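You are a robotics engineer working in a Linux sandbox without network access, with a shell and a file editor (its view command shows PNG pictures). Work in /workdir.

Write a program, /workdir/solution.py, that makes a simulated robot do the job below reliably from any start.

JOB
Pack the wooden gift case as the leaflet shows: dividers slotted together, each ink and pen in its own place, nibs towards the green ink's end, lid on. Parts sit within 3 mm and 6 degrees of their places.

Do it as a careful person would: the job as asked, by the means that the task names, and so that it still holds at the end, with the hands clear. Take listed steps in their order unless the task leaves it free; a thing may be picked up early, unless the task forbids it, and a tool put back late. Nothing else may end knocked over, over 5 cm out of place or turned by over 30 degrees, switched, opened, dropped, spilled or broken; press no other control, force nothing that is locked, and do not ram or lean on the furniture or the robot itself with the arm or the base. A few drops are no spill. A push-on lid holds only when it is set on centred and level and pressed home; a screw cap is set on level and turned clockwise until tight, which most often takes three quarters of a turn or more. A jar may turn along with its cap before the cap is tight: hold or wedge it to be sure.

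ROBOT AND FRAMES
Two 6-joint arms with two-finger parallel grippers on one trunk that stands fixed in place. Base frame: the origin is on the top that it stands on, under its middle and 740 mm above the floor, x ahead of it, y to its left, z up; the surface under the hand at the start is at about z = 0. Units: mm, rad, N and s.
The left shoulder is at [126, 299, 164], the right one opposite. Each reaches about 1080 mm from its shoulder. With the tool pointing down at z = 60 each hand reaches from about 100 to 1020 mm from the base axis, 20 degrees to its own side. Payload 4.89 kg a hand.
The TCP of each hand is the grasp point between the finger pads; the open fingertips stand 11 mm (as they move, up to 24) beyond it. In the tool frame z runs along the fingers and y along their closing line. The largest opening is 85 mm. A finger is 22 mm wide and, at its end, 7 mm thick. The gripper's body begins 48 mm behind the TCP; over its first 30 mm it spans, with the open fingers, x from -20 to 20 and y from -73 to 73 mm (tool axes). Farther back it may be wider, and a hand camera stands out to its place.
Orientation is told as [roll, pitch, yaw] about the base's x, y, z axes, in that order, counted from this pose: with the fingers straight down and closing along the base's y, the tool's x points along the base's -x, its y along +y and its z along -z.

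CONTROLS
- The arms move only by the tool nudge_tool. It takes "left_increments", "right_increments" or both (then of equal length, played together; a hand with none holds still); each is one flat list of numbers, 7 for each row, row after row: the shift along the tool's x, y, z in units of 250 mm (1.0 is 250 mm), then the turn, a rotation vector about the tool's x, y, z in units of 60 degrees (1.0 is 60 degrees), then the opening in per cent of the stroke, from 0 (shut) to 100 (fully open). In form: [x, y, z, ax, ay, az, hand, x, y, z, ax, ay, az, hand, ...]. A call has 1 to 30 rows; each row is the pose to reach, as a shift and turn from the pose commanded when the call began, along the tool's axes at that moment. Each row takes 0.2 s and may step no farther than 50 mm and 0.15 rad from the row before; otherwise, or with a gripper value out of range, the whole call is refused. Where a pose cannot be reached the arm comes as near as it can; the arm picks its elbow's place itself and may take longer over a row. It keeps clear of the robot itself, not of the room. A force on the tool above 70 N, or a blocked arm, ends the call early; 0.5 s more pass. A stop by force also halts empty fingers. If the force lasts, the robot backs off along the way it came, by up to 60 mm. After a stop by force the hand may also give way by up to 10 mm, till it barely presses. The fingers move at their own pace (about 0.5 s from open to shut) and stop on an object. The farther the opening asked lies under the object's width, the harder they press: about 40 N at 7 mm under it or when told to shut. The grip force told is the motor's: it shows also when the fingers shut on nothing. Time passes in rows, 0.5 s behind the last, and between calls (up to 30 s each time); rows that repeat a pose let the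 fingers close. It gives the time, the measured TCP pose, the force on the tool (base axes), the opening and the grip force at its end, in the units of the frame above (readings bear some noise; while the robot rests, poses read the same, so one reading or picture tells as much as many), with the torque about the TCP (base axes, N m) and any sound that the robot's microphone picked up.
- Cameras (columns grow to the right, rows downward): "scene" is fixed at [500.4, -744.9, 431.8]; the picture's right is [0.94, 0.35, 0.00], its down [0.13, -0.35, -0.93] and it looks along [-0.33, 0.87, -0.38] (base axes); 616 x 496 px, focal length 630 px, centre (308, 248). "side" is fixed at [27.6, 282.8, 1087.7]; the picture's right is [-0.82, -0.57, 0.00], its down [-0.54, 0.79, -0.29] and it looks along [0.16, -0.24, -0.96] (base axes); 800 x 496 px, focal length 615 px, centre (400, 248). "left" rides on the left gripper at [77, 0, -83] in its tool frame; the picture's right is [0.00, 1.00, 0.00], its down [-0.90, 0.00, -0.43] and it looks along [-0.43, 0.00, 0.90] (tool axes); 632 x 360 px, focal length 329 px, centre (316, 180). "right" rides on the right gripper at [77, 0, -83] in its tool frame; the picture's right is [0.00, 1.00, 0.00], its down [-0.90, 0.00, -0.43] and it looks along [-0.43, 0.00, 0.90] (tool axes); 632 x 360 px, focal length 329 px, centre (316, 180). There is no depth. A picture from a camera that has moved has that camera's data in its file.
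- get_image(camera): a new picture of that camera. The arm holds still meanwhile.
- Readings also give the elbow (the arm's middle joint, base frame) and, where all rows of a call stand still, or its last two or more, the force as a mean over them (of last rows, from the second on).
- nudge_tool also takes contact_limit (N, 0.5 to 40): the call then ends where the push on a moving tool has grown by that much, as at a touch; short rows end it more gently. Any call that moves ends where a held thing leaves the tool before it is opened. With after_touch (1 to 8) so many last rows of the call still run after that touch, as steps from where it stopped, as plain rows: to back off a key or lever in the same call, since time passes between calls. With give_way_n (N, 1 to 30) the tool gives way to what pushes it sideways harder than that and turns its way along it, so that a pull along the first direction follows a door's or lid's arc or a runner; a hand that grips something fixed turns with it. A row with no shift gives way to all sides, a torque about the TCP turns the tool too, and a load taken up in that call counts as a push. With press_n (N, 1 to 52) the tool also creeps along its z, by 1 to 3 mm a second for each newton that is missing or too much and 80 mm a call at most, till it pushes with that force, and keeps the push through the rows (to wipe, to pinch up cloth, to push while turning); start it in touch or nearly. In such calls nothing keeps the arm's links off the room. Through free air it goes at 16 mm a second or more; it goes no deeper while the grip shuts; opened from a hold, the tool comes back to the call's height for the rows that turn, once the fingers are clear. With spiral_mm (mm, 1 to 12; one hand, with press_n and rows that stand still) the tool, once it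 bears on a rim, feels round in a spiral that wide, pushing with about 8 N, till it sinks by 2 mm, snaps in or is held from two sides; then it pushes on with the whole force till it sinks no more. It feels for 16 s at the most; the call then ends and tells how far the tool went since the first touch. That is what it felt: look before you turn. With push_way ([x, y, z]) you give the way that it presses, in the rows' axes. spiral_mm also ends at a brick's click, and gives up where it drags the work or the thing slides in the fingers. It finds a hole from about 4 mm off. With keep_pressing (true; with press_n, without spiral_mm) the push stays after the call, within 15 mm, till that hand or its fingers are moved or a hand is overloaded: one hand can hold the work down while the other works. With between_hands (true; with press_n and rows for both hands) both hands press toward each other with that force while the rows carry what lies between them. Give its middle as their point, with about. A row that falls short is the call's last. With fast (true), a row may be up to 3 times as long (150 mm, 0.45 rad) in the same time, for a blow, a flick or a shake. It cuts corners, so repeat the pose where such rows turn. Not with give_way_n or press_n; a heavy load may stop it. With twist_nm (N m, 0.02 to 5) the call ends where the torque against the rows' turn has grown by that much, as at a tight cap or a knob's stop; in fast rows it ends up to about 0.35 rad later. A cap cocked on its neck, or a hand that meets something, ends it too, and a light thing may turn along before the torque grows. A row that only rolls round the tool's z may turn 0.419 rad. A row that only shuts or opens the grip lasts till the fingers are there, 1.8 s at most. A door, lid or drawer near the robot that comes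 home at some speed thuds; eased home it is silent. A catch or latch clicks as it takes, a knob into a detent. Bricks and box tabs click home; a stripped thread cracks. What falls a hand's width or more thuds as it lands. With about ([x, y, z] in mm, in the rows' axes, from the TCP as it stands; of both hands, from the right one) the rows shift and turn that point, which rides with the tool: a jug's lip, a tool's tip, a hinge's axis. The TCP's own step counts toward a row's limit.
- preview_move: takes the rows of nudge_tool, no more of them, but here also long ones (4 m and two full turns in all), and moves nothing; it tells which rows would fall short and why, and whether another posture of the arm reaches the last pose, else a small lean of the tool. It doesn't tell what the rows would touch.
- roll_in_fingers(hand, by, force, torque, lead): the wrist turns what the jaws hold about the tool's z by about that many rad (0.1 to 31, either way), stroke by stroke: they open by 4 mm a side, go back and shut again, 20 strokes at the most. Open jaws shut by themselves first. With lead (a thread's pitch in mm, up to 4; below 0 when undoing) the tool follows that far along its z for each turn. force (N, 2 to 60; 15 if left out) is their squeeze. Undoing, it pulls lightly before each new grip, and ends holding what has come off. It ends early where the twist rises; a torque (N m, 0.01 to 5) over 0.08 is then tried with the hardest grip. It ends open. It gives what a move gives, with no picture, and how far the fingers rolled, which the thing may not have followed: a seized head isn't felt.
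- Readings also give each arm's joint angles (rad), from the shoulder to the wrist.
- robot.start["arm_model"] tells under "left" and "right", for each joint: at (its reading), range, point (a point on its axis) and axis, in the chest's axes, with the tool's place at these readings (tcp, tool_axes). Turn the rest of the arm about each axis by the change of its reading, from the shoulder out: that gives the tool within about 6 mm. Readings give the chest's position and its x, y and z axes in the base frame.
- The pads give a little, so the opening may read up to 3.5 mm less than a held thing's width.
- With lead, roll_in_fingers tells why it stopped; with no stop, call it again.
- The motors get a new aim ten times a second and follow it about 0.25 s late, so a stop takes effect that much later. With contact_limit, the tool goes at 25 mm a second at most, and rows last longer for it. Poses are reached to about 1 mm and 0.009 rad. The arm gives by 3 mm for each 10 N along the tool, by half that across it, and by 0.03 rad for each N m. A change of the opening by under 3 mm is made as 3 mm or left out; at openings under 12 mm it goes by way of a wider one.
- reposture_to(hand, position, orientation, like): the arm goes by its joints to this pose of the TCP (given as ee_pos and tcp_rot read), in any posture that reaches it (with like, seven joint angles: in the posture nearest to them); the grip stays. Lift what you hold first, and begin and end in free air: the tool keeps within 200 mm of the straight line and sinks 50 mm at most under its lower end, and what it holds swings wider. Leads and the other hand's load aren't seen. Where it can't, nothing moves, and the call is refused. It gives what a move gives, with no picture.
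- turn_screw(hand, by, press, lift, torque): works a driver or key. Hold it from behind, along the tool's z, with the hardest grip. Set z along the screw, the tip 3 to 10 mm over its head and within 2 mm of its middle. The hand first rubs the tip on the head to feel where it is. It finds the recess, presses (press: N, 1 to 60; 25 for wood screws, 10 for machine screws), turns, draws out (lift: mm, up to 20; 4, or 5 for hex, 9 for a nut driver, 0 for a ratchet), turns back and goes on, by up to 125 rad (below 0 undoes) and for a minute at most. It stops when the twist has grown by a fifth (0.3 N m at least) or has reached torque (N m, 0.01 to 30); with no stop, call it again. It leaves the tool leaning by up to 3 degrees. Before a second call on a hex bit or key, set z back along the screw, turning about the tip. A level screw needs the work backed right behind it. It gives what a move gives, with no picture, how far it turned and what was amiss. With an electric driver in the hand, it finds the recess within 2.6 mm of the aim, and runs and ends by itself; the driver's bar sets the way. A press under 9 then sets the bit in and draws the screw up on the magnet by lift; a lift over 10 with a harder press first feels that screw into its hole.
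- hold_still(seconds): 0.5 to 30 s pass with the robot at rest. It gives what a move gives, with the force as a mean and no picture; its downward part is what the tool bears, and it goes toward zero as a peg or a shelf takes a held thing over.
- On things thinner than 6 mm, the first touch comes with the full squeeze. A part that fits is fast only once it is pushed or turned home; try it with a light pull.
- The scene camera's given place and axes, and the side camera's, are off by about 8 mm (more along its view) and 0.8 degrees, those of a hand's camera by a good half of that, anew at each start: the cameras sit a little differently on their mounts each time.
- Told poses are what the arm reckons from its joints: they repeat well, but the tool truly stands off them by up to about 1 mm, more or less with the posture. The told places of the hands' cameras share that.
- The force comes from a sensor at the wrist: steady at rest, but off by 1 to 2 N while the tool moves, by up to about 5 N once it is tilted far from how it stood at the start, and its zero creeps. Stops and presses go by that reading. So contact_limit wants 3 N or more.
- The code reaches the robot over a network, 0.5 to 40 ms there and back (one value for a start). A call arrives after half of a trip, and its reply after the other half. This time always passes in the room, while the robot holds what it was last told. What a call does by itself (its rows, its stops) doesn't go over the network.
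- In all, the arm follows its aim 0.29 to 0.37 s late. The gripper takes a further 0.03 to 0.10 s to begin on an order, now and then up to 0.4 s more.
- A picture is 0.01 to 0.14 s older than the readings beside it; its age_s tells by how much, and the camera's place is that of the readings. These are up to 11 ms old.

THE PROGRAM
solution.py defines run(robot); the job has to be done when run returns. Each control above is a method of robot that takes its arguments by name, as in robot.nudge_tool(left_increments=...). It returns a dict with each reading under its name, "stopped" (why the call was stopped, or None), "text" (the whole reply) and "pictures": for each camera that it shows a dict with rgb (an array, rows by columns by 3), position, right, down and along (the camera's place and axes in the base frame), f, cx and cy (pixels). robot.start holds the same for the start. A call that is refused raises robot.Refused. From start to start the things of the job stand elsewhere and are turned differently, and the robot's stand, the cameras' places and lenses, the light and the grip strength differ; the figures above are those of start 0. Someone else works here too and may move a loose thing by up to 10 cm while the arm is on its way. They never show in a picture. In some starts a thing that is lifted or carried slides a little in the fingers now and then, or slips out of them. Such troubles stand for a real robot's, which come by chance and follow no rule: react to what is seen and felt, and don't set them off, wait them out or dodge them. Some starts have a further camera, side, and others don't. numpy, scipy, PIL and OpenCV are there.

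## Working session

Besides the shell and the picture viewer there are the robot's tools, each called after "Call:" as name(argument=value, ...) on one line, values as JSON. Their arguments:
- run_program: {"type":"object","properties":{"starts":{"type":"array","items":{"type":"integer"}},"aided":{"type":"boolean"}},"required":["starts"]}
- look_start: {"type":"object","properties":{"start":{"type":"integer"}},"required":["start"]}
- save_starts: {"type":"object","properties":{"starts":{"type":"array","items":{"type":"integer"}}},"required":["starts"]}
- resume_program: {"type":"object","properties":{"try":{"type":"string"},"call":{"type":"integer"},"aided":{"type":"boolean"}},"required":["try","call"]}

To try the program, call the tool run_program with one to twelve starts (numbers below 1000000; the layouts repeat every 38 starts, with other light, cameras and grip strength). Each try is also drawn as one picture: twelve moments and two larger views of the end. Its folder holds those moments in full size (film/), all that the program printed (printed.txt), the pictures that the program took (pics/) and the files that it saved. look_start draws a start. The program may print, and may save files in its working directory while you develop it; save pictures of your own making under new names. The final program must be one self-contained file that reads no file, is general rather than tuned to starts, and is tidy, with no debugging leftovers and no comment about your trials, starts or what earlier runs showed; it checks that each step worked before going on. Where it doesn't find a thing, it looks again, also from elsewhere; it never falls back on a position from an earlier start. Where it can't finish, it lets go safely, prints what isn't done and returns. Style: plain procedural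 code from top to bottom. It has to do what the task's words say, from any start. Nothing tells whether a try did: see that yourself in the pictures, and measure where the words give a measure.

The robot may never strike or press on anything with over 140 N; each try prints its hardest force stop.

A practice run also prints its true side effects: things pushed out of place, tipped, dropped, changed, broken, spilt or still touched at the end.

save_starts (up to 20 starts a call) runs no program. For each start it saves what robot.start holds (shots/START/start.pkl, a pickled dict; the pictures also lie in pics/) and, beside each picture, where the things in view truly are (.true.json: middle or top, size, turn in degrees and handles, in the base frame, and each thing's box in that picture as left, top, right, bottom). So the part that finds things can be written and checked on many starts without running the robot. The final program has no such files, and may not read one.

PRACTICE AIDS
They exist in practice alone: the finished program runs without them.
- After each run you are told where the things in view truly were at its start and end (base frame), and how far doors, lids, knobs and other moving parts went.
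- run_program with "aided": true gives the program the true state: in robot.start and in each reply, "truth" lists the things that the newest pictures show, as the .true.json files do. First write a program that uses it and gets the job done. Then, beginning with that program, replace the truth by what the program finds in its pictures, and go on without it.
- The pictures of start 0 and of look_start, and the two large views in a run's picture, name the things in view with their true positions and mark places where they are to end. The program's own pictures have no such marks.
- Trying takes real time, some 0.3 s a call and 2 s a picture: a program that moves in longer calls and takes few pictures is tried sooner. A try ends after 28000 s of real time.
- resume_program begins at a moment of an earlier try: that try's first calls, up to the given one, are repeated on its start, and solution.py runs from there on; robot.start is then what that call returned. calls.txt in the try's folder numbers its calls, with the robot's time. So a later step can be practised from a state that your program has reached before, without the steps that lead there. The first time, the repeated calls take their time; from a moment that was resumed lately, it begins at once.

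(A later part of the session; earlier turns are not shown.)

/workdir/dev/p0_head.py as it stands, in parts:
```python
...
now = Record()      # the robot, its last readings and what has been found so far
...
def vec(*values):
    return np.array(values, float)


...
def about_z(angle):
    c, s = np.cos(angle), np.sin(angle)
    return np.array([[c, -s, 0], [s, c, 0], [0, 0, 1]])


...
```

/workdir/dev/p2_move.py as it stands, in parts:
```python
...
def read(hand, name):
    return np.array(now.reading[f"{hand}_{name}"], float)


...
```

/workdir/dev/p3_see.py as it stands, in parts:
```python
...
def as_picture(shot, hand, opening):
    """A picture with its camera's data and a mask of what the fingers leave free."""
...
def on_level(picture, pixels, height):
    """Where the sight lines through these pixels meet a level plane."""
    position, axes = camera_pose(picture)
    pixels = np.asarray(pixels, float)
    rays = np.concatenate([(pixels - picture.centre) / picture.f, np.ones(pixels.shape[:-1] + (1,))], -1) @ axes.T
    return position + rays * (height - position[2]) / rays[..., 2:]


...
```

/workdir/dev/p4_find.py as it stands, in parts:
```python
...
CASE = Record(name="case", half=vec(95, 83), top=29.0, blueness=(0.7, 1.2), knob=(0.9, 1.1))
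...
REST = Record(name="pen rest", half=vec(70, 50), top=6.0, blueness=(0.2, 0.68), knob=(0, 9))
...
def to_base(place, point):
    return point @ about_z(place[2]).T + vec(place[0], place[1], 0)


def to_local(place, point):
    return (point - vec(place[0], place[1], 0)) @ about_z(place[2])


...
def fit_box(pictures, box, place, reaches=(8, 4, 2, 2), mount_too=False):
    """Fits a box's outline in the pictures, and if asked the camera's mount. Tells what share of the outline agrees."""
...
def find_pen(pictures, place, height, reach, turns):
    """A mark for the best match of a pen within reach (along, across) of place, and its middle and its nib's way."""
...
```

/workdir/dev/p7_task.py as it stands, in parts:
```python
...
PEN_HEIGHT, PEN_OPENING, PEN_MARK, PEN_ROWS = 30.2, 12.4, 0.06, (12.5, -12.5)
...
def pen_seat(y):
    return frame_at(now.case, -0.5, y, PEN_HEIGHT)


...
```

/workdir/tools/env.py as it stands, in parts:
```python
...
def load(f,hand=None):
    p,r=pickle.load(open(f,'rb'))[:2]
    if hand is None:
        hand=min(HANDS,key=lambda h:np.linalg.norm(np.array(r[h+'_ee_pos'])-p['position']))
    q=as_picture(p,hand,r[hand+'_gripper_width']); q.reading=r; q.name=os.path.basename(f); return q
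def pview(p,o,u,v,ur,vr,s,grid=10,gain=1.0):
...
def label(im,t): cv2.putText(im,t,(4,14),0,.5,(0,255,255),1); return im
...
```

```bash
cd /workdir && cat dev/p9_run.py dev/p6_survey.py && cat runs/040_start128/pics/537_left.json && ls runs/040_start128 && cat /tmp/v2.py
```

```text
# ---------------------------------------------------------------- the job

TRIES = 8
STEPS = [("finding the things", survey)]
STEPS += [(f"long divider {k + 1}", set_divider, "long", k, 0, y, 0) for k, y in enumerate((32, -32))]
STEPS += [(f"notched divider {k + 1}", set_divider, "notched", k, x, 0, np.pi / 2) for k, x in enumerate((0, 44, -44))]
STEPS += [("blue pen", set_pen, 0), ("red pen", set_pen, 1)]
STEPS += [(f"{ink} ink", set_ink, ink, (-66, -22, 22, 66)[k % 4], 54 if k < 4 else -54)
          for k, ink in enumerate(INK_HUES)]
STEPS += [("lid", set_lid)]


def set_down(hand, height):
    """Lowers the load until it bears, at the most to this height of the tool, and lets go of it."""
    position, axes = now.aim[hand]
    feel_way(hand, [(vec(position[0], position[1], height), axes)], 2, 10)
    let_go(hand, read(hand, "gripper_width") + 14)


def put_back(hand):
    rise(hand, 140)
    travel(hand, *raised(now.taken_from, HOVER))
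    go(hand, *raised(now.taken_from, 30))
    set_down(hand, now.taken_from[0][2] - 6)


def free_hands(last_resort):
    """Puts what a hand still holds back where it came from; as a last resort, down where it is."""
    for hand in HANDS:
        if now.load[hand] is not None:
            succeeds("putting it back", put_back, hand)
        if now.load[hand] is not None and last_resort:
            succeeds("setting it down", set_down, hand, TIP_REACH + 5)
    return all(load is None for load in now.load.values())


def succeeds(name, action, *values):
    """Tries an action. Whatever stops it, a failed check or a refused call, is printed and ends that action only."""
    try:
        action(*values)
        return True
    except Exception as trouble:
        print(f"{name}: {trouble}")
        say("TROUBLE", name, trouble)
        return False


def carry_out(name, step, *values):
    now.lost_at = None
    for attempt in range(TRIES):
        now.robot.tag = step.__name__; say("STEP", name) if attempt else None
        if free_hands(attempt > 1) and succeeds(name, step, *values, attempt > 0):
            return True
    return False


def run(robot):
    begin(robot)
    left_to_do = list(STEPS)
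    while left_to_do and carry_out(*left_to_do[0]):
        left_to_do.pop(0)
    free_hands(True)
    for hand in HANDS:
        succeeds(f"parking the {hand} arm", park, hand)
    print("Not done: " + ", ".join(step[0] for step in left_to_do) if left_to_do else "The case is packed and closed.")

# ---------------------------------------------------------------- looking round

RACKED_TOP, SLOTS = 33.0, (-80, -40, 0, 40, 80)
STATIONS = {"left": ((330, 330, 0.3), (330, 60, 0.0), (240, 100, 0.55), (260, -80, 0.3)),
            "right": ((350, -560, 0.7), (330, -380, 0.05), (280, -400, 0.3), (250, -120, 0.3), (200, -120, 0.6))}
CASE_VIEWS = ((0, 280, 0.1, 0), (-1.5, 260, 0.1, 70), (-2.3, 210, 0.05, 0), (-0.7, 300, 0.3, -90),
              (0, 200, 0.2, 0), (0.7, 300, 0.3, 90), (1.5, 260, 0.1, -70), (2.3, 210, 0.25, 0))


def look_round(hand, shift=(0, 0)):
    """Pictures of this hand's side of the table from high above."""
    take_turn(hand)
    rise(hand)
    pictures = []
    for x, y, lean in STATIONS[hand]:
        axes = tool_axes(0, lean)
        pose = vec(x + shift[0], y + shift[1], 430) - axes @ CAMERA_AT, axes
        if clearance(hand, *pose, idle_balls(hand)) > 8 and try_travel(hand, *pose):
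            pictures.append(take_picture(hand))
    return pictures


def without(picture, low, high, frame):
    """The picture with a block that has this frame masked out."""
    masked = Record(**vars(picture))
    masked.free = picture.free.copy()
    outline = project(picture, corners(low, high) @ frame[1].T + frame[0])
    cv2.fillConvexPoly(masked.free, cv2.convexHull(np.clip(outline, -3000, 3000).astype(np.int32)), 0)
    return masked


def frame_at(place, x=0.0, y=0.0, z=0.0, yaw=0.0):
    return to_base(place, vec(x, y, z)), about_z(place[2] + yaw)


def without_box(picture, box, place, margin=8.0):
    return without(picture, np.append(-box.half - margin, 0), np.append(box.half + margin, box.top), frame_at(place))


def leaflet_balls(pictures):
    """Balls that cover the leaflet, a white board that leans back from a straight foot line."""
    middle, half, pitch = vec(620, 0, 0), vec(200, 480), 4.0
    white = 0
    for picture in pictures:
        pale = picture.rgb.min(axis=2) > 0.8 * picture.rgb.max(axis=2)
        bright = picture.grey > 2.2 * np.percentile(picture.grey, 25)
        white = np.maximum(white, level_view(picture, (pale & bright) * picture.free, middle, 0, half, pitch))
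    white = cv2.morphologyEx(white, cv2.MORPH_CLOSE, np.ones((4, 4)))
    white = cv2.morphologyEx(white, cv2.MORPH_OPEN, np.ones((20, 3)))
    wide = np.flatnonzero(white.sum(axis=0) * pitch > 180)
    if len(wide) == 0:
        return NOTHING
    foot = wide[0] * pitch + middle[0] - half[0]
    span = np.flatnonzero(white[:, wide[0]:wide[0] + 10].any(axis=1)) * pitch + middle[1] - half[1]
    return np.vstack([balls(vec(foot + 16, y, 0), vec(foot + 166, y, 235), 25, 10)
                      for y in np.linspace(span[0] + 10, span[-1] - 10, int(np.ptp(span) / 30) + 2)])


def calibrate(hand):
    """Finds how this hand's camera sits on its mount, from the case's rim seen from several sides."""
    target = np.append(now.case[:2], CASE.top)
    best_viewer(target, 250, [hand])
    heading = np.arctan2(*(target - ARM_BASE[hand])[1::-1]) + SIDE[hand] * 0.3
    pictures = []
    for turn, distance, slant, aside in CASE_VIEWS:
        picture = look_at(hand, target, distance, slant, heading + turn + vec(0, 0.3, -0.3), aside)
        if picture is not None:
            pictures.append(picture)
    if len(pictures) < 3:
        raise Trouble(f"the {hand} camera cannot see the case from enough sides")
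    places = [now.case] + [find_box([picture], CASE) for picture in pictures[:3]]
    fits = [fit_box(pictures, CASE, place, (10, 6, 3, 2, 2), mount_too=True) for place in places if place is not None]
    fit = max(fits, key=lambda fit: fit.share)
    if fit.share < 0.8:
        raise Trouble(f"the {hand} camera could not be measured against the case")
    now.mount_fault[hand], now.case = fit.fault, nearest_turn(fit.place, now.case)


def nearest_turn(place, earlier):
    """A box is the same after a half turn: keeps the yaw that it had before."""
    return vec(place[0], place[1], earlier[2] + wrap(place[2] - earlier[2], np.pi))


def search(box, pictures, hands, known=()):
    """Finds a box in these pictures, else in new ones from other places."""
    for hand, shift in [(None, None)] + [(hand, shift) for shift in ((70, 60), (-30, -70)) for hand in hands]:
        if hand is not None:
            pictures = look_round(hand, shift)
        for other in known:
            pictures = [without_box(picture, *other) for picture in pictures]
        place = find_box(pictures, box)
        if place is not None:
            return place
    raise Trouble(f"the {box.name} was not found")


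def track(picture, box, earlier):
    """A box's place in a picture, at or near where it was before; None if it is not seen well."""
    fit = refit_box([picture], box, earlier)
    if fit.share < 0.8 or fit.cover == 0:
        fits = [refit_box([picture], box, fit_box([picture], box, guess).place) for guess in box_guesses(picture, box)
                if np.hypot(*(guess - earlier)[:2]) < 150]
        fit = max([fit] + fits, key=lambda fit: fit.share * fit.cover)
    return nearest_turn(fit.place, earlier) if fit.share > 0.65 and fit.cover > 0.3 else None


def look_for(hand, box, earlier, hide=lambda picture: picture, yaw=None, spot=0.0, slant=0.25, nearest=240):
    """Measures a box from above a spot on its y axis, from ever higher and from other sides until it shows well."""
    yaw = tool_angles(now.aim[hand][1])[0] if yaw is None else yaw
    for distance, turn in ((nearest, 0), (330, 0), (420, 0.8), (330, -1.6)):
        picture = look_at(hand, to_base(earlier, vec(0, spot, box.top)), distance, slant, yaw + turn + ROUND_ABOUT)
        place = None if picture is None else track(hide(picture), box, earlier)
        if place is not None and np.hypot(*(place - earlier)[:2]) < 30:
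            return place, picture
        earlier = earlier if place is None else place
    raise Trouble(f"the {box.name} is not where it was")


def note_inks(pictures):
    """Notes where each bottle outside the case stands, from the picture that sees it most nearly from above."""
    sightings = [(np.hypot(*(cap.middle - picture.position)[:2]), cap)
                 for picture in pictures for cap in find_caps(picture)
                 if np.any(np.abs(to_local(now.case, cap.middle)[:2]) > CASE.half + 8)]
    for _, cap in sorted(sightings, key=lambda sighting: -sighting[0]):
        now.inks[ink_of(cap)] = cap.middle
    return {ink_of(cap) for _, cap in sightings}


def sort_rack(picture):
    """Which slots of the rack hold which dividers: the long ones are paler than the rack, the notched ones redder."""
    def greenness(across, height):
        points = [to_base(now.rack, vec(along, across, height)) for along in np.linspace(-70, 70, 40)]
        colour = colour_at(picture, np.array(points))
        return colour[1] / colour[0]

    rack = np.nanmedian([greenness(across, RACK.top) for across in (-94, -60, -20, 20, 60, 94)])
    shades = {across: greenness(across, RACKED_TOP) / rack for across in SLOTS}
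    say(np.array(list(shades.values())))
    order = sorted(shades, key=shades.get)
    return {"long": sorted(order[3:]), "notched": sorted(order[:3])}


def survey(again):
    for hand in HANDS:
        rise(hand, 340)
    right, left = (look_round(hand, (30 * again, -40 * again)) for hand in ("right", "left"))
    now.case = search(CASE, left + right, HANDS)
    now.rack = search(RACK, left, HANDS)
    known = [(RACK, now.rack), (CASE, now.case)]
    now.rest, now.lid = search(REST, left, ["left"], known), search(LID, right + left, HANDS[::-1], known)
    now.bounds = vec(now.rack[0] + 440, now.rack[1] + 570)
    now.tall_things = leaflet_balls([without_box(without_box(picture, CASE, now.case, 20), LID, now.lid, 20)
                                     for picture in left])
    for hand in HANDS:
        calibrate(hand)
    now.inks = {}
    note_inks(right + left)
    take_turn("left")
    now.rest, _ = look_for("left", REST, now.rest)
    now.rest[2] += np.pi * (to_local(now.rest, frame_at(now.rack)[0])[1] < 0)       # its y points to the rack
    now.rack, picture = look_for("left", RACK, now.rack)
    now.slots, now.racked = sort_rack(picture), set(SLOTS)
{"position": [288.9, 152.2, 225.8], "right": [-0.3476, 0.9376, 0.0045], "down": [0.8969, 0.331, 0.2935], "along": [0.2737, 0.1061, -0.956], "f": 329.3, "cx": 316.0, "cy": 180.0, "age_s": 0.095}calls.txt
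film
film.png
pics
printed.txt
solution.py
import glob,os,sys,cv2,numpy as np
ims=[]
for d in sorted(glob.glob(f'/workdir/runs/{sys.argv[1]}_start*'),key=lambda d:int(d.split('start')[1])):
    F=sorted((f for f in glob.glob(d+'/pics/*.png')),key=lambda f:int(os.path.basename(f).split('_')[0]))
    im=cv2.imread(F[-3])[:330,150:480]; im=cv2.resize(im,None,fx=1.45,fy=1.45,interpolation=cv2.INTER_CUBIC)
    cv2.putText(im,d.split('_')[-1],(4,18),0,.6,(0,255,255),2); ims.append(im)
while len(ims)%4: ims.append(ims[0]*0)
cv2.imwrite('/workdir/view/v2.png',np.vstack([np.hstack(ims[i:i+4]) for i in range(0,len(ims),4)]))
```

```bash
cd /workdir && cat dev/p3_see.py && sed -n 36,168p dev/p4_find.py && grep -n "def look_at" -A42 dev/p5_plan.py dev/p2_move.py | head -90
```

```text
# ---------------------------------------------------------------- pictures and edges

def corners(low, high):
    return np.array([[x, y, z] for x in (low[0], high[0]) for y in (low[1], high[1]) for z in (low[2], high[2])], float)


def as_picture(shot, hand, opening):
    """A picture with its camera's data and a mask of what the fingers leave free."""
    rgb = shot["rgb"].astype(np.float32)
    picture = Record(rgb=rgb, grey=cv2.GaussianBlur(rgb.mean(axis=2), (0, 0), 0.6), hand=hand, f=shot["f"],
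                     centre=vec(shot["cx"], shot["cy"]) - 0.5, position=np.array(shot["position"], float),
                     axes=Rotation.from_matrix(np.array([shot["right"], shot["down"], shot["along"]]).T).as_matrix(),
                     free=np.ones(rgb.shape[:2], np.uint8))
    if hand is not None:
        tip, fault = 24 - 13 * (opening / 85) ** 2, now.mount_fault.get(hand, np.zeros(6))
        for side in (-1, 1):
            for low, high in (((-12, opening / 2 - 2, tip - 40), (12, opening / 2 + 10, tip)),
                              ((-15, opening / 2 - 2, tip - 58), (15, opening / 2 + 24, tip - 38))):
                seen = ((corners(low, high) * [1, side, 1] - CAMERA_AT) @ CAMERA_AXES - fault[:3]) @ turned(fault[3:])
                outline = picture.centre + picture.f * seen[:, :2] / seen[:, 2:]
                cv2.fillConvexPoly(picture.free, cv2.convexHull(outline.astype(np.int32)), 0)
        picture.free = cv2.erode(picture.free, np.ones((7, 7), np.uint8))
    return picture


def take_picture(hand):
    return as_picture(now.robot.get_image(camera=hand)["pictures"][hand], hand, float(read(hand, "gripper_width")))


def camera_pose(picture, fault=None):
    """Where the camera truly is: the told pose, mended by the fault of its mount."""
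    fault = now.mount_fault.get(picture.hand, np.zeros(6)) if fault is None else fault
    return picture.position + picture.axes @ fault[:3], picture.axes @ turned(fault[3:6])


def project(picture, points, fault=None):
    position, axes = camera_pose(picture, fault)
    seen = (points - position) @ axes
    return picture.centre + picture.f * seen[..., :2] / np.maximum(seen[..., 2:], 1.0)


def on_level(picture, pixels, height):
    """Where the sight lines through these pixels meet a level plane."""
    position, axes = camera_pose(picture)
    pixels = np.asarray(pixels, float)
    rays = np.concatenate([(pixels - picture.centre) / picture.f, np.ones(pixels.shape[:-1] + (1,))], -1) @ axes.T
    return position + rays * (height - position[2]) / rays[..., 2:]


def sample(image, pixels):
    pixels = np.clip(pixels, -10, 5000).astype(np.float32)
    return cv2.remap(image, pixels[..., 0], pixels[..., 1], cv2.INTER_LINEAR, borderMode=cv2.BORDER_REPLICATE)


def in_sight(picture, pixels):
    height, width = picture.free.shape
    column, row = np.round(np.moveaxis(np.clip(pixels, -10, 5000), -1, 0)).astype(int)
    inside = (column >= 2) & (column < width - 2) & (row >= 2) & (row < height - 2)
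    return inside & (picture.free[np.clip(row, 0, height - 1), np.clip(column, 0, width - 1)] > 0)


def edge(start, end, bright, spacing=3.0):
    """Points along a straight edge; each row holds the point, the edge's direction and the way to its bright side."""
    start, end = np.array(start, float), np.array(end, float)
    count = max(2, int(np.linalg.norm(end - start) / spacing))
    points = start + (np.arange(count)[:, None] + 0.5) / count * (end - start)
    return np.stack([points, np.tile(unit(end - start), (count, 1)), np.tile(np.array(bright, float), (count, 1))], 1)


def placed(place, edges):
    """Edges of a thing that stands at place (x, y, yaw)."""
    moved = edges @ about_z(place[2]).T
    moved[:, 0, :2] += place[:2]
    return moved


def find_edges(picture, edges, reach, image=None, least=0.06, fault=None):
    """Looks up to reach pixels to either side of each edge point for the step from dark to bright."""
    image = picture.grey if image is None else image
    pixels = project(picture, edges[:, 0], fault)
    along, brighter = (project(picture, edges[:, 0] + edges[:, k], fault) - pixels for k in (1, 2))
    along /= np.linalg.norm(along, axis=1, keepdims=True) + 1e-9
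    across = along[:, ::-1] * [1, -1]
    across *= np.where(np.sum(brighter * across, 1) < 0, -1, 1)[:, None]
    offsets = np.arange(-reach - 2, reach + 2.1, 0.5)
    lines = pixels[:, None] + offsets[:, None] * across[:, None]
    profile = np.mean([sample(image, lines + shift * along[:, None]) for shift in (-1.2, 0, 1.2)], axis=0)
    slope = profile[:, 2:] - profile[:, :-2]
    contrast = slope / (profile[:, 1:-1] + 12)
    peaks = (slope[:, 1:-1] >= slope[:, :-2]) & (slope[:, 1:-1] > slope[:, 2:]) & in_sight(picture, lines[:, 2:-2])
    best = np.argmax(peaks * contrast[:, 1:-1] * np.exp(-0.5 * (offsets[2:-2] / (reach + 1)) ** 2), axis=1)
    rows = np.arange(len(edges))
    before, top, after = (slope[rows, best + k] for k in range(3))
    offset = offsets[best + 2] + 0.25 * (before - after) / np.minimum(before - 2 * top + after, -1e-6)
    visible = in_sight(picture, pixels)
    return Record(pixels=pixels + offset[:, None] * across, across=across, visible=visible,
                  found=visible & peaks[rows, best] & (contrast[rows, best + 1] > least))


def misses(picture, hits, points, fault=None):
    """How far, in pixels, the model's edge points lie inside the edges that were found for them."""
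    return np.sum((project(picture, points, fault) - hits.pixels) * hits.across, axis=1)[hits.found]


def solve(misfit, values, likely, firmness, softness, rounds=6):
    """Robust least squares; firmness ties each value to its likely one."""
    for _ in range(rounds):
        miss = misfit(values)
        slopes = np.array([(misfit(values + step) - miss) * 1e4 for step in np.eye(len(values)) / 1e4])
        weighted = slopes / (1 + (miss / softness) ** 2)
        values = values - np.linalg.solve(weighted @ slopes.T + np.diag(firmness ** 2),
                                          weighted @ miss + firmness ** 2 * (values - likely))
    return values



def box_guesses(picture, box, count=4):
    """Places where the outline of a bright box of this size stands out from the dark table."""
    pitch, cells = 3.0, 140
    brightness = cv2.GaussianBlur(np.log(picture.grey + 12), (0, 0), 0.8)
    free = cv2.erode(picture.free, np.ones((9, 9), np.uint8), borderValue=0).astype(np.float32)
    along = np.arange(-cells, cells + 1) * pitch
    guesses = []
    for yaw in np.radians(np.arange(0, 180, 4)):
        place = below(picture) + [0, 0, yaw]
        eye = to_local(place, camera_pose(picture)[0])
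        views = [[level_view(picture, image, place, height, (along[-1],) * 2, pitch) for image in (brightness, free)]
                 for height in (box.top, 0.0)]
        score = 0
        for axis in (0, 1):
            rises = [np.gradient(view, axis=1 - axis) * (seen > 0.99) for view, seen in views]
            for sign in (-1, 1):
                faces_eye = (sign * (eye[axis] - along) > 0).reshape((1, -1) if axis == 0 else (-1, 1))
                step = np.clip(-sign * np.where(faces_eye, rises[1], rises[0]) * 5 - 0.2, 0, 1)
                length = int(2 * box.half[1 - axis] / pitch) | 1
                side = cv2.blur(step, (1, length) if axis == 0 else (length, 1))
                side = np.roll(side, -sign * round(box.half[axis] / pitch), 1 - axis)
                score = score + np.sqrt(np.maximum(side, 0) + 0.05)
        for _ in range(count):
            row, column = np.unravel_index(np.argmax(score), score.shape)
            guesses.append((score[row, column], np.append(to_base(place, vec(along[column], along[row], 0))[:2], yaw)))
            score[max(row - 20, 0):row + 20, max(column - 20, 0):column + 20] = 0
    kept = []
    for _, place in sorted(guesses, key=lambda guess: -guess[0]):
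        if all(np.hypot(*(place - other)[:2]) > 40 or abs(wrap(place[2] - other[2], np.pi)) > 0.5 for other in kept):
            kept.append(place)
    return kept[:count]


def box_outline(picture, box, place):
    """The edges that a box shows against the table, in its own frame. The case also shows its liner's inner edge."""
    eye = to_local(place, camera_pose(picture)[0])
    edges = []
    for axis in (0, 1):
        for sign in (-1, 1):
            outward, half = sign * np.eye(3)[axis], box.half[axis]
            slant = (half - eye @ outward) / (eye[2] - box.top)     # above 0 where the outer face is hidden
            lines = [(0, box.top * (slant > 0), -outward)] if box is not CASE or 0 < slant < 0.75 else []
            if box is CASE:
                lines += [(WALL + LINER, LINER_TOP, outward)] + [(WALL, LINER_TOP, -outward)] * int(slant > 0.95)
            for inset, height, bright in lines:
                middle = outward * (half - inset) + height * UP
                lengthwise = np.eye(3)[1 - axis] * (box.half[1 - axis] - inset - 3)
                edges.append(edge(middle - lengthwise, middle + lengthwise, bright))
    return np.vstack(edges)


def slide_box(pictures, box, place, reach):
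    """Slides a box along its x and then its y, by up to reach, to where its edges show the most contrast."""
    shifts = np.arange(-reach, reach + 0.1, 0.5)
    for axis in (0, 1):
        way, marks = about_z(place[2])[:, axis], 0
        for picture in pictures:
            outline = box_outline(picture, box, place)
            edges = placed(place, outline[outline[:, 2, axis] != 0])
            dark, bright = (project(picture, edges[:, 0] + side * edges[:, 2] + shifts[:, None, None] * way)
                            for side in (-1, 1))
            rise = np.log((sample(picture.grey, bright) + 12) / (sample(picture.grey, dark) + 12))
            marks = marks + (rise.clip(-0.2, 0.6) * in_sight(picture, dark) * in_sight(picture, bright)).sum(axis=1)
        place = place + shifts[np.argmax(marks - 1e-6 * np.abs(shifts))] * way
    return place


def fit_box(pictures, box, place, reaches=(8, 4, 2, 2), mount_too=False):
    """Fits a box's outline in the pictures, and if asked the camera's mount. Tells what share of the outline agrees."""
    values = np.append(place, now.mount_fault.get(pictures[0].hand, np.zeros(6))) if mount_too else place
    firmness = np.append([0.01, 0.01, 0.5], MOUNT_FIRMNESS)[:len(values)]
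    for reach in reaches:
        outlines = [box_outline(picture, box, values) for picture in pictures]
        hits = [find_edges(picture, placed(values, outline), reach, fault=values[3:] if mount_too else None)
                for picture, outline in zip(pictures, outlines)]
        used = np.vstack([outline[hit.found] for outline, hit in zip(outlines, hits)])
        trust = np.where(used[:, 0, 2] > 0, 1.0, 0.3)

        def misfit(tried):
            fault = tried[3:] if mount_too else None
            return trust * np.concatenate([misses(picture, hit, to_base(tried, outline[:, 0]), fault) - EDGE_BIAS
                                           for picture, hit, outline in zip(pictures, hits, outlines)])

        values = solve(misfit, values, values * (np.arange(len(values)) < 3), firmness, max(0.3, reach / 4 - 0.2))
    good = np.abs(misfit(values) / trust) < 0.9
    firm = np.abs(used[good, 2, :2]).sum(axis=0).min() >= 15
    return Record(place=values[:3], fault=values[3:], share=good.sum() / max(sum(hit.visible.sum() for hit in hits), 1),
                  cover=firm * good.sum() / sum(len(outline) for outline in outlines))


def refit_box(pictures, box, earlier):
    """Fits a box that stands within a few mm of where it stood before."""
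    return fit_box(pictures, box, slide_box(pictures, box, earlier, 8), (3, 2, 2))


def colour_at(picture, points):
    """The median colour that the picture shows at these points; NaN if they are hardly seen."""
    pixels = project(picture, points)
    colours = sample(picture.rgb, pixels[None])[0][in_sight(picture, pixels)]
    return np.median(colours, axis=0) if len(colours) > len(points) / 4 else np.full(3, np.nan)


def looks_like(picture, box, place):
    """Tells the boxes apart: the racks are more orange than the table, and the lid has a brown knob in its middle."""
    spread = np.array([[x, y, 0] for x in np.linspace(-0.7, 0.7, 11) for y in np.linspace(-0.7, 0.7, 11)])
    outline = placed(place, box_outline(picture, LID if box is CASE else box, place))
    inner, table, knob = (np.divide(*colour_at(picture, points)[[2, 0]] + 1) for points in (
        to_base(place, spread * np.append(box.half, 0) + 8 * UP), outline[:, 0] - 6 * outline[:, 2],
        to_base(place, 5 * CIRCLE + (box.top + 10) * UP)))
    return box.blueness[0] < inner / table < box.blueness[1] and box.knob[0] < knob / inner < box.knob[1]


def find_box(pictures, box):
    """The box's place from pictures that may show it anywhere, or None. Sightings that agree support each other."""
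    sightings, best = [], (0.35, None)
    for picture in pictures:
        fits = [fit_box([picture], box, guess, mount_too=picture.hand not in now.mount_fault)
                for guess in box_guesses(picture, box)]
        sightings += [(fit.share * fit.cover, fit.place, picture) for fit in fits
                      if fit.share * fit.cover > 0.35 and looks_like(picture, box, fit.place)]
        for score, place, seen_in in sightings:
            support = [other[0]
                       for other in sightings if np.hypot(*(other[1] - place)[:2]) < 20 and other[2] is not seen_in]
            best = max(best, (score + 0.5 * max(support, default=0), place), key=lambda found: found[0])
        if best[0] > 1.15:
            break
    return best[1]


PEN_SHAPE = np.array([[-79, 0.5], [-77, 2.0], [-40, 2.8], [0, 3.2], [15, 3.3], [21, 3.6], [31, 5.2], [36, 5.4],
                      [41, 4.6], [44, 2.8], [49, 3.8], [54, 3.4], [60, 4.2], [66, 3.5], [73, 2.0], [79.5, 0.3]])
dev/p5_plan.py:59:def look_at(hand, target, distance, slant=0.15, yaws=None, aside=0.0):
dev/p5_plan.py-60-    """Takes a picture of target from the nearest side that the arm can go to; None if there is none."""
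dev/p5_plan.py-61-    idle = idle_balls(hand)
dev/p5_plan.py-62-    if yaws is None:
dev/p5_plan.py-63-        yaws = tool_angles(now.aim[hand][1])[0] + ROUND_ABOUT
dev/p5_plan.py-64-    for more_slant in (0, 0.25, -0.3):
dev/p5_plan.py-65-        for yaw in yaws:
dev/p5_plan.py-66-            pose = view_pose(target, distance, yaw, slant + more_slant, aside)
dev/p5_plan.py-67-            if pose[0][2] > 95 and clearance(hand, *pose, idle) > 8:
dev/p5_plan.py-68-                rise(hand)
dev/p5_plan.py-69-                if try_travel(hand, *pose):
dev/p5_plan.py-70-                    return take_picture(hand)
dev/p5_plan.py-71-    return None
dev/p5_plan.py-72-
dev/p5_plan.py-73-
dev/p5_plan.py-74-def best_viewer(target, distance, hands=HANDS):
dev/p5_plan.py-75-    """Makes room for the hand that has the freest view of target, and tells which it is."""
dev/p5_plan.py-76-    poses = [view_pose(target, distance, yaw, 0.15) for yaw in ROUND_ABOUT]
dev/p5_plan.py-77-    options = []
dev/p5_plan.py-78-    for hand in hands:
dev/p5_plan.py-79-        for heading, idle in parks(other_hand(hand)).items():
dev/p5_plan.py-80-            views = min(sum(clearance(hand, *pose, idle) > 8 for pose in poses), 9)
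dev/p5_plan.py-81-            handy = 3 * (hand == now.busy) + (heading == now.parked[other_hand(hand)]) - 0.1 * heading
dev/p5_plan.py-82-            options.append((views + handy - 9 * (clearance(hand, *poses[0]) < -150), hand, heading))
dev/p5_plan.py-83-    _, hand, heading = max(options)
dev/p5_plan.py-84-    take_turn(hand, heading)
dev/p5_plan.py-85-    return hand
dev/p5_plan.py-86-
dev/p5_plan.py-87-
dev/p5_plan.py-88-def grip(along, middle, lowest, lean, yaw=0.0):
dev/p5_plan.py-89-    """An item's frame as the hand sees it, when pinched at (along, 0, middle) with the fingertips down to lowest."""
dev/p5_plan.py-90-    axes = tool_axes(yaw, lean)
dev/p5_plan.py-91-    beyond = (middle - lowest - 11 * abs(np.sin(lean))) / np.cos(lean)
dev/p5_plan.py-92-    return -axes.T @ (vec(along, 0, middle) + (beyond - TIP_REACH) * axes[:, 2]), axes.T
dev/p5_plan.py-93-
dev/p5_plan.py-94-
dev/p5_plan.py-95-def tool_for(held, frame):
dev/p5_plan.py-96-    """The tool's pose at which a held item has this frame."""
dev/p5_plan.py-97-    axes = frame[1] @ held[1].T
dev/p5_plan.py-98-    return frame[0] - axes @ held[0], axes
dev/p5_plan.py-99-
dev/p5_plan.py-100-
dev/p5_plan.py-101-def held_as(hand, frame):
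```

```bash
cd /workdir && grep -n "def view_pose" -A8 dev/p5_plan.py && cat > /tmp/penset.py <<'EOF'
import sys; sys.path.insert(0,'/workdir/tools')
exec(open('/workdir/tools/env.py').read())
from multiprocessing import Pool
cv2.setNumThreads(1)
def pics(d):
    out=[]
    for f in sorted(glob.glob(d+'/pics/*.png'),key=lambda f:int(os.path.basename(f).split('_')[0])):
        if os.path.basename(f).startswith('000'): continue
        s=json.load(open(f[:-4]+'.json')); s['file']=f; s['hand']=f[:-4].split('_')[-1]; out.append(s)
    return out
def pic(s,w=85):
    s=dict(s); s['rgb']=cv2.imread(s['file'])[:,:,::-1]; return as_picture(s,s['hand'],w)
def pairs(d):
    P=pics(d); res=[]
    for a,b in zip(P,P[1:]):
        if a['hand']!=b['hand']: continue
        def tgt(s,dist): return np.array(s['position'])+dist*np.array(s['along'])
        def tz(s,z):
            return np.array(s['position'])+(z-s['position'][2])/s['along'][2]*np.array(s['along'])
        da=(a['position'][2]-30.2); db=(b['position'][2]-30.2)
        if abs(da-185*np.cos(.05))<3 and abs(db-205*np.cos(.3))<3 and -b['along'][2]<0.98: res.append((a,b))
    return res
if __name__=='__main__':
    for d in sorted(glob.glob('/workdir/runs/040_start1[12]*')):
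        print(d,[(os.path.basename(a['file']),round(a['position'][2],1),round(b['position'][2],1)) for a,b in pairs(d)])
EOF
python3 /tmp/penset.py; nproc
```

```text
54:def view_pose(target, distance, yaw, slant, aside=0.0):
55-    axes = tool_axes(yaw, 0.447 - slant)
56-    return target - axes @ (CAMERA_AXES @ vec(aside, 0, distance) + CAMERA_AT), axes
57-
58-
59-def look_at(hand, target, distance, slant=0.15, yaws=None, aside=0.0):
60-    """Takes a picture of target from the nearest side that the arm can go to; None if there is none."""
61-    idle = idle_balls(hand)
62-    if yaws is None:
/workdir/runs/040_start112 [('289_left.png', 215.3, 226.7), ('325_left.png', 215.0, 226.6), ('498_right.png', 215.6, 226.5), ('548_right.png', 214.8, 226.5)]
/workdir/runs/040_start113 [('296_left.png', 215.2, 226.2), ('332_left.png', 215.0, 226.5), ('348_left.png', 215.5, 226.4), ('503_right.png', 215.5, 223.3), ('526_right.png', 215.3, 226.7)]
/workdir/runs/040_start114 [('528_left.png', 215.3, 226.2), ('544_left.png', 214.8, 226.5), ('577_left.png', 215.6, 226.3), ('592_left.png', 215.6, 226.2), ('618_left.png', 217.2, 223.4), ('769_left.png', 215.4, 226.6)]
/workdir/runs/040_start116 [('312_left.png', 215.0, 226.2), ('327_left.png', 215.0, 226.2), ('362_left.png', 215.2, 226.4), ('387_left.png', 215.8, 226.0), ('564_left.png', 215.2, 226.5)]
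/workdir/runs/040_start121 [('323_left.png', 215.7, 225.8), ('339_left.png', 215.4, 226.2), ('372_left.png', 215.3, 226.9), ('388_left.png', 215.3, 226.2), ('588_right.png', 215.5, 226.5)]
/workdir/runs/040_start122 [('306_left.png', 216.0, 226.4), ('342_left.png', 215.2, 226.4), ('369_left.png', 215.1, 226.8), ('551_right.png', 215.3, 226.8)]
/workdir/runs/040_start126 [('322_left.png', 215.4, 225.9), ('362_left.png', 215.1, 225.8), ('388_left.png', 215.3, 226.6), ('576_left.png', 215.0, 226.5)]
/workdir/runs/040_start128 [('373_left.png', 215.0, 226.0), ('411_left.png', 215.5, 226.2), ('429_left.png', 215.0, 227.2), ('446_left.png', 215.0, 225.9), ('464_left.png', 215.1, 226.6), ('481_left.png', 215.4, 226.8), ('498_left.png', 215.7, 226.7), ('516_left.png', 215.2, 226.3), ('533_left.png', 215.2, 225.8)]
2
```

```bash
cd /workdir && cat > /tmp/penset2.py <<'EOF'
exec(open('/tmp/penset.py').read().split("if __name__")[0])
def work(d):
    res=[]; first=None
    for k,(a,b) in enumerate(pairs(d)):
        now.mount_fault={}
        A,B=pic(a),pic(b)
        t=on_level(A,A.centre,30.2)
        right=np.array(a['right']); y0=np.arctan2(right[1],right[0])
        best=None
        for dy in (0,0.4,-0.4):
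            fit=fit_box([A,B],CASE,vec(t[0],t[1],y0+dy),(10,6,3,2,2),mount_too=True)
            if best is None or fit.share*fit.cover>best.share*best.cover: best=fit
            if best.share>.85 and best.cover>.3: break
        place=best.place
        now.mount_fault[A.hand]=best.fault
        # which way do nibs point: try both
        out={}
        for way in (0,np.pi):
            now.case=place+[0,0,way]
            out[way]=[find_pen([A,B],np.append(pen_seat(y)[0][:2],now.case[2]),PEN_HEIGHT,vec(10,5),np.radians(np.arange(-4,4.1,.5)))[0] for y in PEN_ROWS]
        if first is None:
            way=max(out,key=lambda w:out[w][0]); first=place[2]+way
        else: way=0 if np.cos(place[2]-first)>0 else np.pi
        res.append(dict(d=d,k=k,a=a,b=b,place=place+[0,0,way],fault=best.fault,share=best.share,marks=out[way]))
    return res
if __name__=='__main__':
    D=sorted(glob.glob('/workdir/runs/03[23]_start*')+glob.glob('/workdir/runs/040_start*'))
    with Pool(2) as p: R=p.map(work,D)
    pickle.dump(R,open('/tmp/penset.pk','wb'))
    for r in R:
        if r: print(r[0]['d'][14:],' '.join('%.3f/%.3f%s'%(*e['marks'],'' if e['share']>.65 else '?') for e in r))
EOF
time python3 /tmp/penset2.py
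```

```text
032_start77 0.114/0.018 0.112/0.014 0.105/0.111 0.112/0.115 0.108/0.111
032_start79 0.091/0.012 0.110/0.124? 0.096/0.099 0.125/0.118
032_start80 0.113/0.009 0.103/0.122 0.107/0.122 0.132/0.131
032_start81 0.122/0.015 0.130/0.126 0.122/0.120 0.003/0.008? 0.081/0.088
032_start82 0.132/0.005 0.107/0.093 0.103/0.104 0.016/0.013? 0.074/0.072
032_start85 0.069/0.013 0.064/0.076 0.071/0.076 0.071/0.077
032_start86 0.099/0.015 0.095/0.096 0.096/0.096 0.100/0.099 0.098/0.094 0.129/0.129
032_start87 0.124/0.012 0.118/0.122 0.116/0.110 0.122/0.130
032_start89 0.133/0.016 0.097/0.109 0.134/0.124 0.010/0.006? 0.091/0.104
032_start91 0.100/0.013 0.093/0.014 0.091/0.094 0.095/0.084 0.107/0.105
032_start92 0.102/0.016 0.103/0.088 0.105/0.088 0.104/0.110
032_start93 0.096/0.011 0.103/0.091 0.102/0.090 0.020/0.038? 0.131/0.136
033_start103 0.082/0.011 0.082/0.011 0.079/0.076 0.077/0.071 0.069/0.092 0.129/0.138
033_start105 0.100/0.017 0.059/0.079 0.061/0.082 0.083/0.082 0.102/0.112
033_start107 0.109/0.014 0.111/0.120 0.108/0.123 0.115/0.116
033_start108 0.130/0.015 0.130/0.018 0.132/0.126 0.091/0.080?
033_start110 0.124/0.016 0.078/0.091 0.082/0.092
033_start111 0.097/0.011? 0.094/0.107? 0.098/0.100? 0.104/0.104
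033_start94 0.096/0.007 0.102/0.104 0.097/0.113 0.121/0.134
033_start95 0.101/0.012 0.097/0.009 0.094/0.089 0.016/0.013? 0.107/0.103
033_start96 0.108/0.014 0.117/0.007 0.103/0.101 0.112/0.098 0.109/0.102
033_start98 0.085/0.008 0.089/0.087 0.084/0.091 0.101/0.103
033_start99 0.127/0.009? 0.129/0.125 0.095/0.104 0.089/0.104
040_start112 0.067/0.012 0.111/0.104 0.084/0.108 0.088/0.113
040_start113 0.075/0.013? 0.112/0.112 0.114/0.112 0.013/0.012? 0.129/0.122
040_start114 0.132/0.012 0.130/0.010 0.117/0.120 0.134/0.117 0.012/0.008? 0.130/0.119
040_start116 0.092/0.014 0.084/0.011 0.075/0.096 0.089/0.098 0.079/0.087
040_start121 0.083/0.012 0.074/0.011 0.103/0.127 0.111/0.127 0.108/0.109
040_start122 0.087/0.016 0.019/0.019? 0.020/0.022? 0.115/0.100
040_start126 0.147/0.012 0.147/0.142 0.153/0.143 0.112/0.126
040_start128 0.111/0.015 0.049/0.075 0.047/0.082 0.049/0.081 0.049/0.082 0.052/0.079 0.052/0.080 0.051/0.080 0.050/0.080
040_start135 0.150/0.016 0.142/0.129 0.125/0.121 0.105/0.119
040_start138 0.086/0.012 0.068/0.014 0.120/0.114 0.076/0.082 0.077/0.085
040_start139 0.113/0.015 0.112/0.116 0.113/0.115 0.116/0.131
040_start140 0.111/0.013 0.096/0.017 0.104/0.105 0.107/0.103 0.106/0.100
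real	1m13.767s
user	2m9.795s
sys	0m0.815s
```

```bash
cd /workdir && cat > /tmp/penset3.py <<'EOF'
exec(open('/tmp/penset.py').read().split("if __name__")[0])
def rpairs(d):
    P=pics(d); res=[]
    for a,b in zip(P,P[1:]):
        if a['hand']!='left' or b['hand']!='left': continue
        da=(a['position'][2]-23); db=(b['position'][2]-23)
        if abs(da-185*np.cos(.05))<2 and abs(db-205*np.cos(.3))<2 and -b['along'][2]<0.98: res.append((a,b))
    return res
S={r[0]['d']:r for r in pickle.load(open('/tmp/penset.pk','rb')) if r}
def work(d):
    res=[]
    F=[e['fault'] for e in S[d] if e['share']>.65 and e['a']['hand']=='left']
    now.mount_fault={'left':np.median(F,axis=0) if F else np.zeros(6)}
    for k,(a,b) in enumerate(rpairs(d)):
        A,B=pic(a),pic(b)
        t=(on_level(A,A.centre,23)+on_level(B,B.centre,23))/2
        right=np.array(a['right']); y0=np.arctan2(right[1],right[0])
        best=None
        for dy in (0,0.4,-0.4):
            for s in (22,-22):
                p0=vec(t[0],t[1],y0+dy); p0=np.append(to_base(p0,vec(0,s,0))[:2],p0[2])
                fit=fit_box([A,B],REST,p0,(10,6,3,2,2))
                if best is None or fit.share*fit.cover>best[0].share*best[0].cover: best=(fit,s)
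        fit,s=best
        mid=to_base(fit.place,vec(0,-s,23))
        turns=np.radians(np.arange(-12,12.1,.5))
        marks=[find_pen([A,B],vec(mid[0],mid[1],fit.place[2]+w),23,vec(45,16),turns)[0] for w in (0,np.pi)]
        res.append(dict(d=d,a=a,b=b,place=fit.place,s=s,marks=marks,share=fit.share,fault=now.mount_fault['left']))
    return res
if __name__=='__main__':
    with Pool(2) as p: R=p.map(work,sorted(S))
    pickle.dump(R,open('/tmp/penset3.pk','wb'))
    for r in R:
        if r: print(r[0]['d'][14:],' '.join('%.3f/%.3f%s'%(max(e['marks']),min(e['marks']),'' if e['share']>.65 else '?') for e in r))
EOF
time python3 /tmp/penset3.py
```

```text
032_start77 0.146/0.089? 0.155/0.091
032_start79 0.155/0.092? 0.141/0.087
032_start80 0.156/0.097 0.156/0.094
032_start81 0.181/0.112 0.161/0.093
032_start82 0.179/0.118 0.179/0.112
032_start85 0.112/0.077? 0.122/0.096
032_start86 0.144/0.092 0.135/0.088
032_start87 0.151/0.098? 0.147/0.090?
032_start89 0.148/0.089? 0.163/0.095
032_start91 0.150/0.096? 0.132/0.082? 0.148/0.092
032_start92 0.128/0.084 0.125/0.080
032_start93 0.129/0.091 0.123/0.081
033_start103 0.106/0.075 0.102/0.068
033_start105 0.118/0.079 0.139/0.100 0.130/0.095 0.023/0.021
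033_start107 0.166/0.101 0.148/0.088
033_start108 0.152/0.090? 0.125/0.087?
033_start110 0.132/0.082? 0.154/0.095
033_start111 0.124/0.100? 0.121/0.101?
033_start94 0.160/0.113 0.140/0.105
033_start95 0.145/0.103 0.147/0.103
033_start96 0.174/0.109? 0.176/0.111
033_start98 0.121/0.080 0.142/0.097
033_start99 0.148/0.088? 0.140/0.094?
040_start112 0.126/0.080 0.116/0.076
040_start113 0.148/0.091? 0.159/0.099
040_start114 0.168/0.103 0.168/0.102?
040_start116 0.137/0.087 0.140/0.089
040_start121 0.168/0.120 0.147/0.102
040_start122 0.147/0.109? 0.121/0.078?
040_start126 0.198/0.121? 0.194/0.121
040_start128 0.161/0.115 0.157/0.112 0.023/0.023 0.024/0.023 0.023/0.023 0.024/0.024 0.025/0.023 0.024/0.024 0.024/0.023
040_start135 0.181/0.112 0.170/0.092 0.152/0.086
040_start138 0.130/0.084 0.126/0.079
040_start139 0.185/0.120 0.166/0.107
040_start140 0.155/0.116 0.159/0.105
real	0m44.057s
user	1m11.384s
sys	0m0.504s
```

```bash
cd /workdir && cat > /tmp/penset4.py <<'EOF'
exec(open('/tmp/penset.py').read().split("if __name__")[0])
R=pickle.load(open('/tmp/penset.pk','rb'))
ims=[]
for r in R:
    for e in r:
        if e['share']>.65 and e['marks'][0]<0.07 and e['marks'][0]>0.03:
            A,B=pic(e['a']),pic(e['b']); now.mount_fault={A.hand:e['fault']}; now.case=e['place']
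            out=[]
            for P in ([A,B],[A],[B]):
                m,p=find_pen(P,np.append(pen_seat(12.5)[0][:2],now.case[2]),PEN_HEIGHT,vec(10,5),np.radians(np.arange(-4,4.1,.5)))
                out.append('%.3f %s %.1f'%(m,to_local(now.case,np.append(p[:2],0))[:2].round(1),np.degrees(p[2]-now.case[2])))
            print(e['d'][14:],e['k'],' | '.join(out))
            if len(ims)<8 and (e['k']==1):
                for P in (A,B):
                    ax=about_z(now.case[2])
                    ims.append(label(pview(P,vec(*now.case[:2],30.2),ax[:,0],ax[:,1],(-95,95),(-35,35),4,grid=0),e['d'][14:]))
cv2.imwrite('view/a.png',np.vstack([np.hstack(ims[i:i+2]) for i in range(0,len(ims),2)]))
EOF
python3 /tmp/penset4.py
```

```text
032_start85 0 0.069 [-0.1 12.1] 0.0 | 0.086 [-0.1 12.1] 0.0 | 0.057 [-0.1 11.7] 0.0
032_start85 1 0.067 [-0.9 16.1] -0.5 | 0.079 [-0.9 16.1] -0.5 | 0.070 [-0.9 17.3] 0.0
033_start103 4 0.069 [-0.5 13.3] 0.0 | 0.078 [-0.9 13.3] 0.0 | 0.062 [-0.9 13.7] 0.5
033_start105 1 0.059 [-0.8 14.9] -2.5 | 0.048 [-0.4 14.9] -2.5 | 0.070 [-1.2 14.9] -2.5
033_start105 2 0.061 [-0.8 14.9] -2.5 | 0.053 [-0.8 14.9] -2.5 | 0.070 [-1.2 15.3] -2.5
040_start112 0 0.067 [-1.7 11.7] 0.0 | 0.061 [-1.7 11.3] 0.0 | 0.080 [-1.7 12.1] 0.0
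040_start128 1 0.049 [-0.4 15.3] -2.5 | 0.035 [-7.   8.3] -2.0 | 0.070 [-0.8 15.7] -2.0
040_start128 2 0.047 [-0.4 15.7] -2.5 | 0.036 [-0.4 15.3] -2.5 | 0.061 [-0.4 15.7] -2.0
040_start128 3 0.049 [-0.4 15.3] -2.5 | 0.036 [-0.4 15.3] -2.5 | 0.065 [-0.4 15.7] -2.0
040_start128 4 0.049 [-0.4 15.3] -2.5 | 0.035 [ 0.  15.7] -2.5 | 0.065 [-0.4 15.3] -2.0
040_start128 5 0.052 [-0.4 15.7] -2.5 | 0.039 [-0.4 15.3] -2.5 | 0.066 [-0.8 15.7] -2.0
040_start128 6 0.052 [-0.4 15.3] -2.5 | 0.037 [-0.4 15.3] -2.5 | 0.067 [-0.4 15.3] -2.5
040_start128 7 0.051 [-0.4 15.3] -2.5 | 0.038 [-0.4 15.7] -2.5 | 0.068 [-0.8 15.3] -2.0
040_start128 8 0.050 [-0.4 15.3] -2.5 | 0.038 [ 0.  15.7] -2.5 | 0.064 [-0.4 15.3] -2.0
040_start138 1 0.068 [-1.3 12.5] -0.5 | 0.065 [-1.7 12.1] -0.5 | 0.074 [-1.3 12.5] -0.5
```

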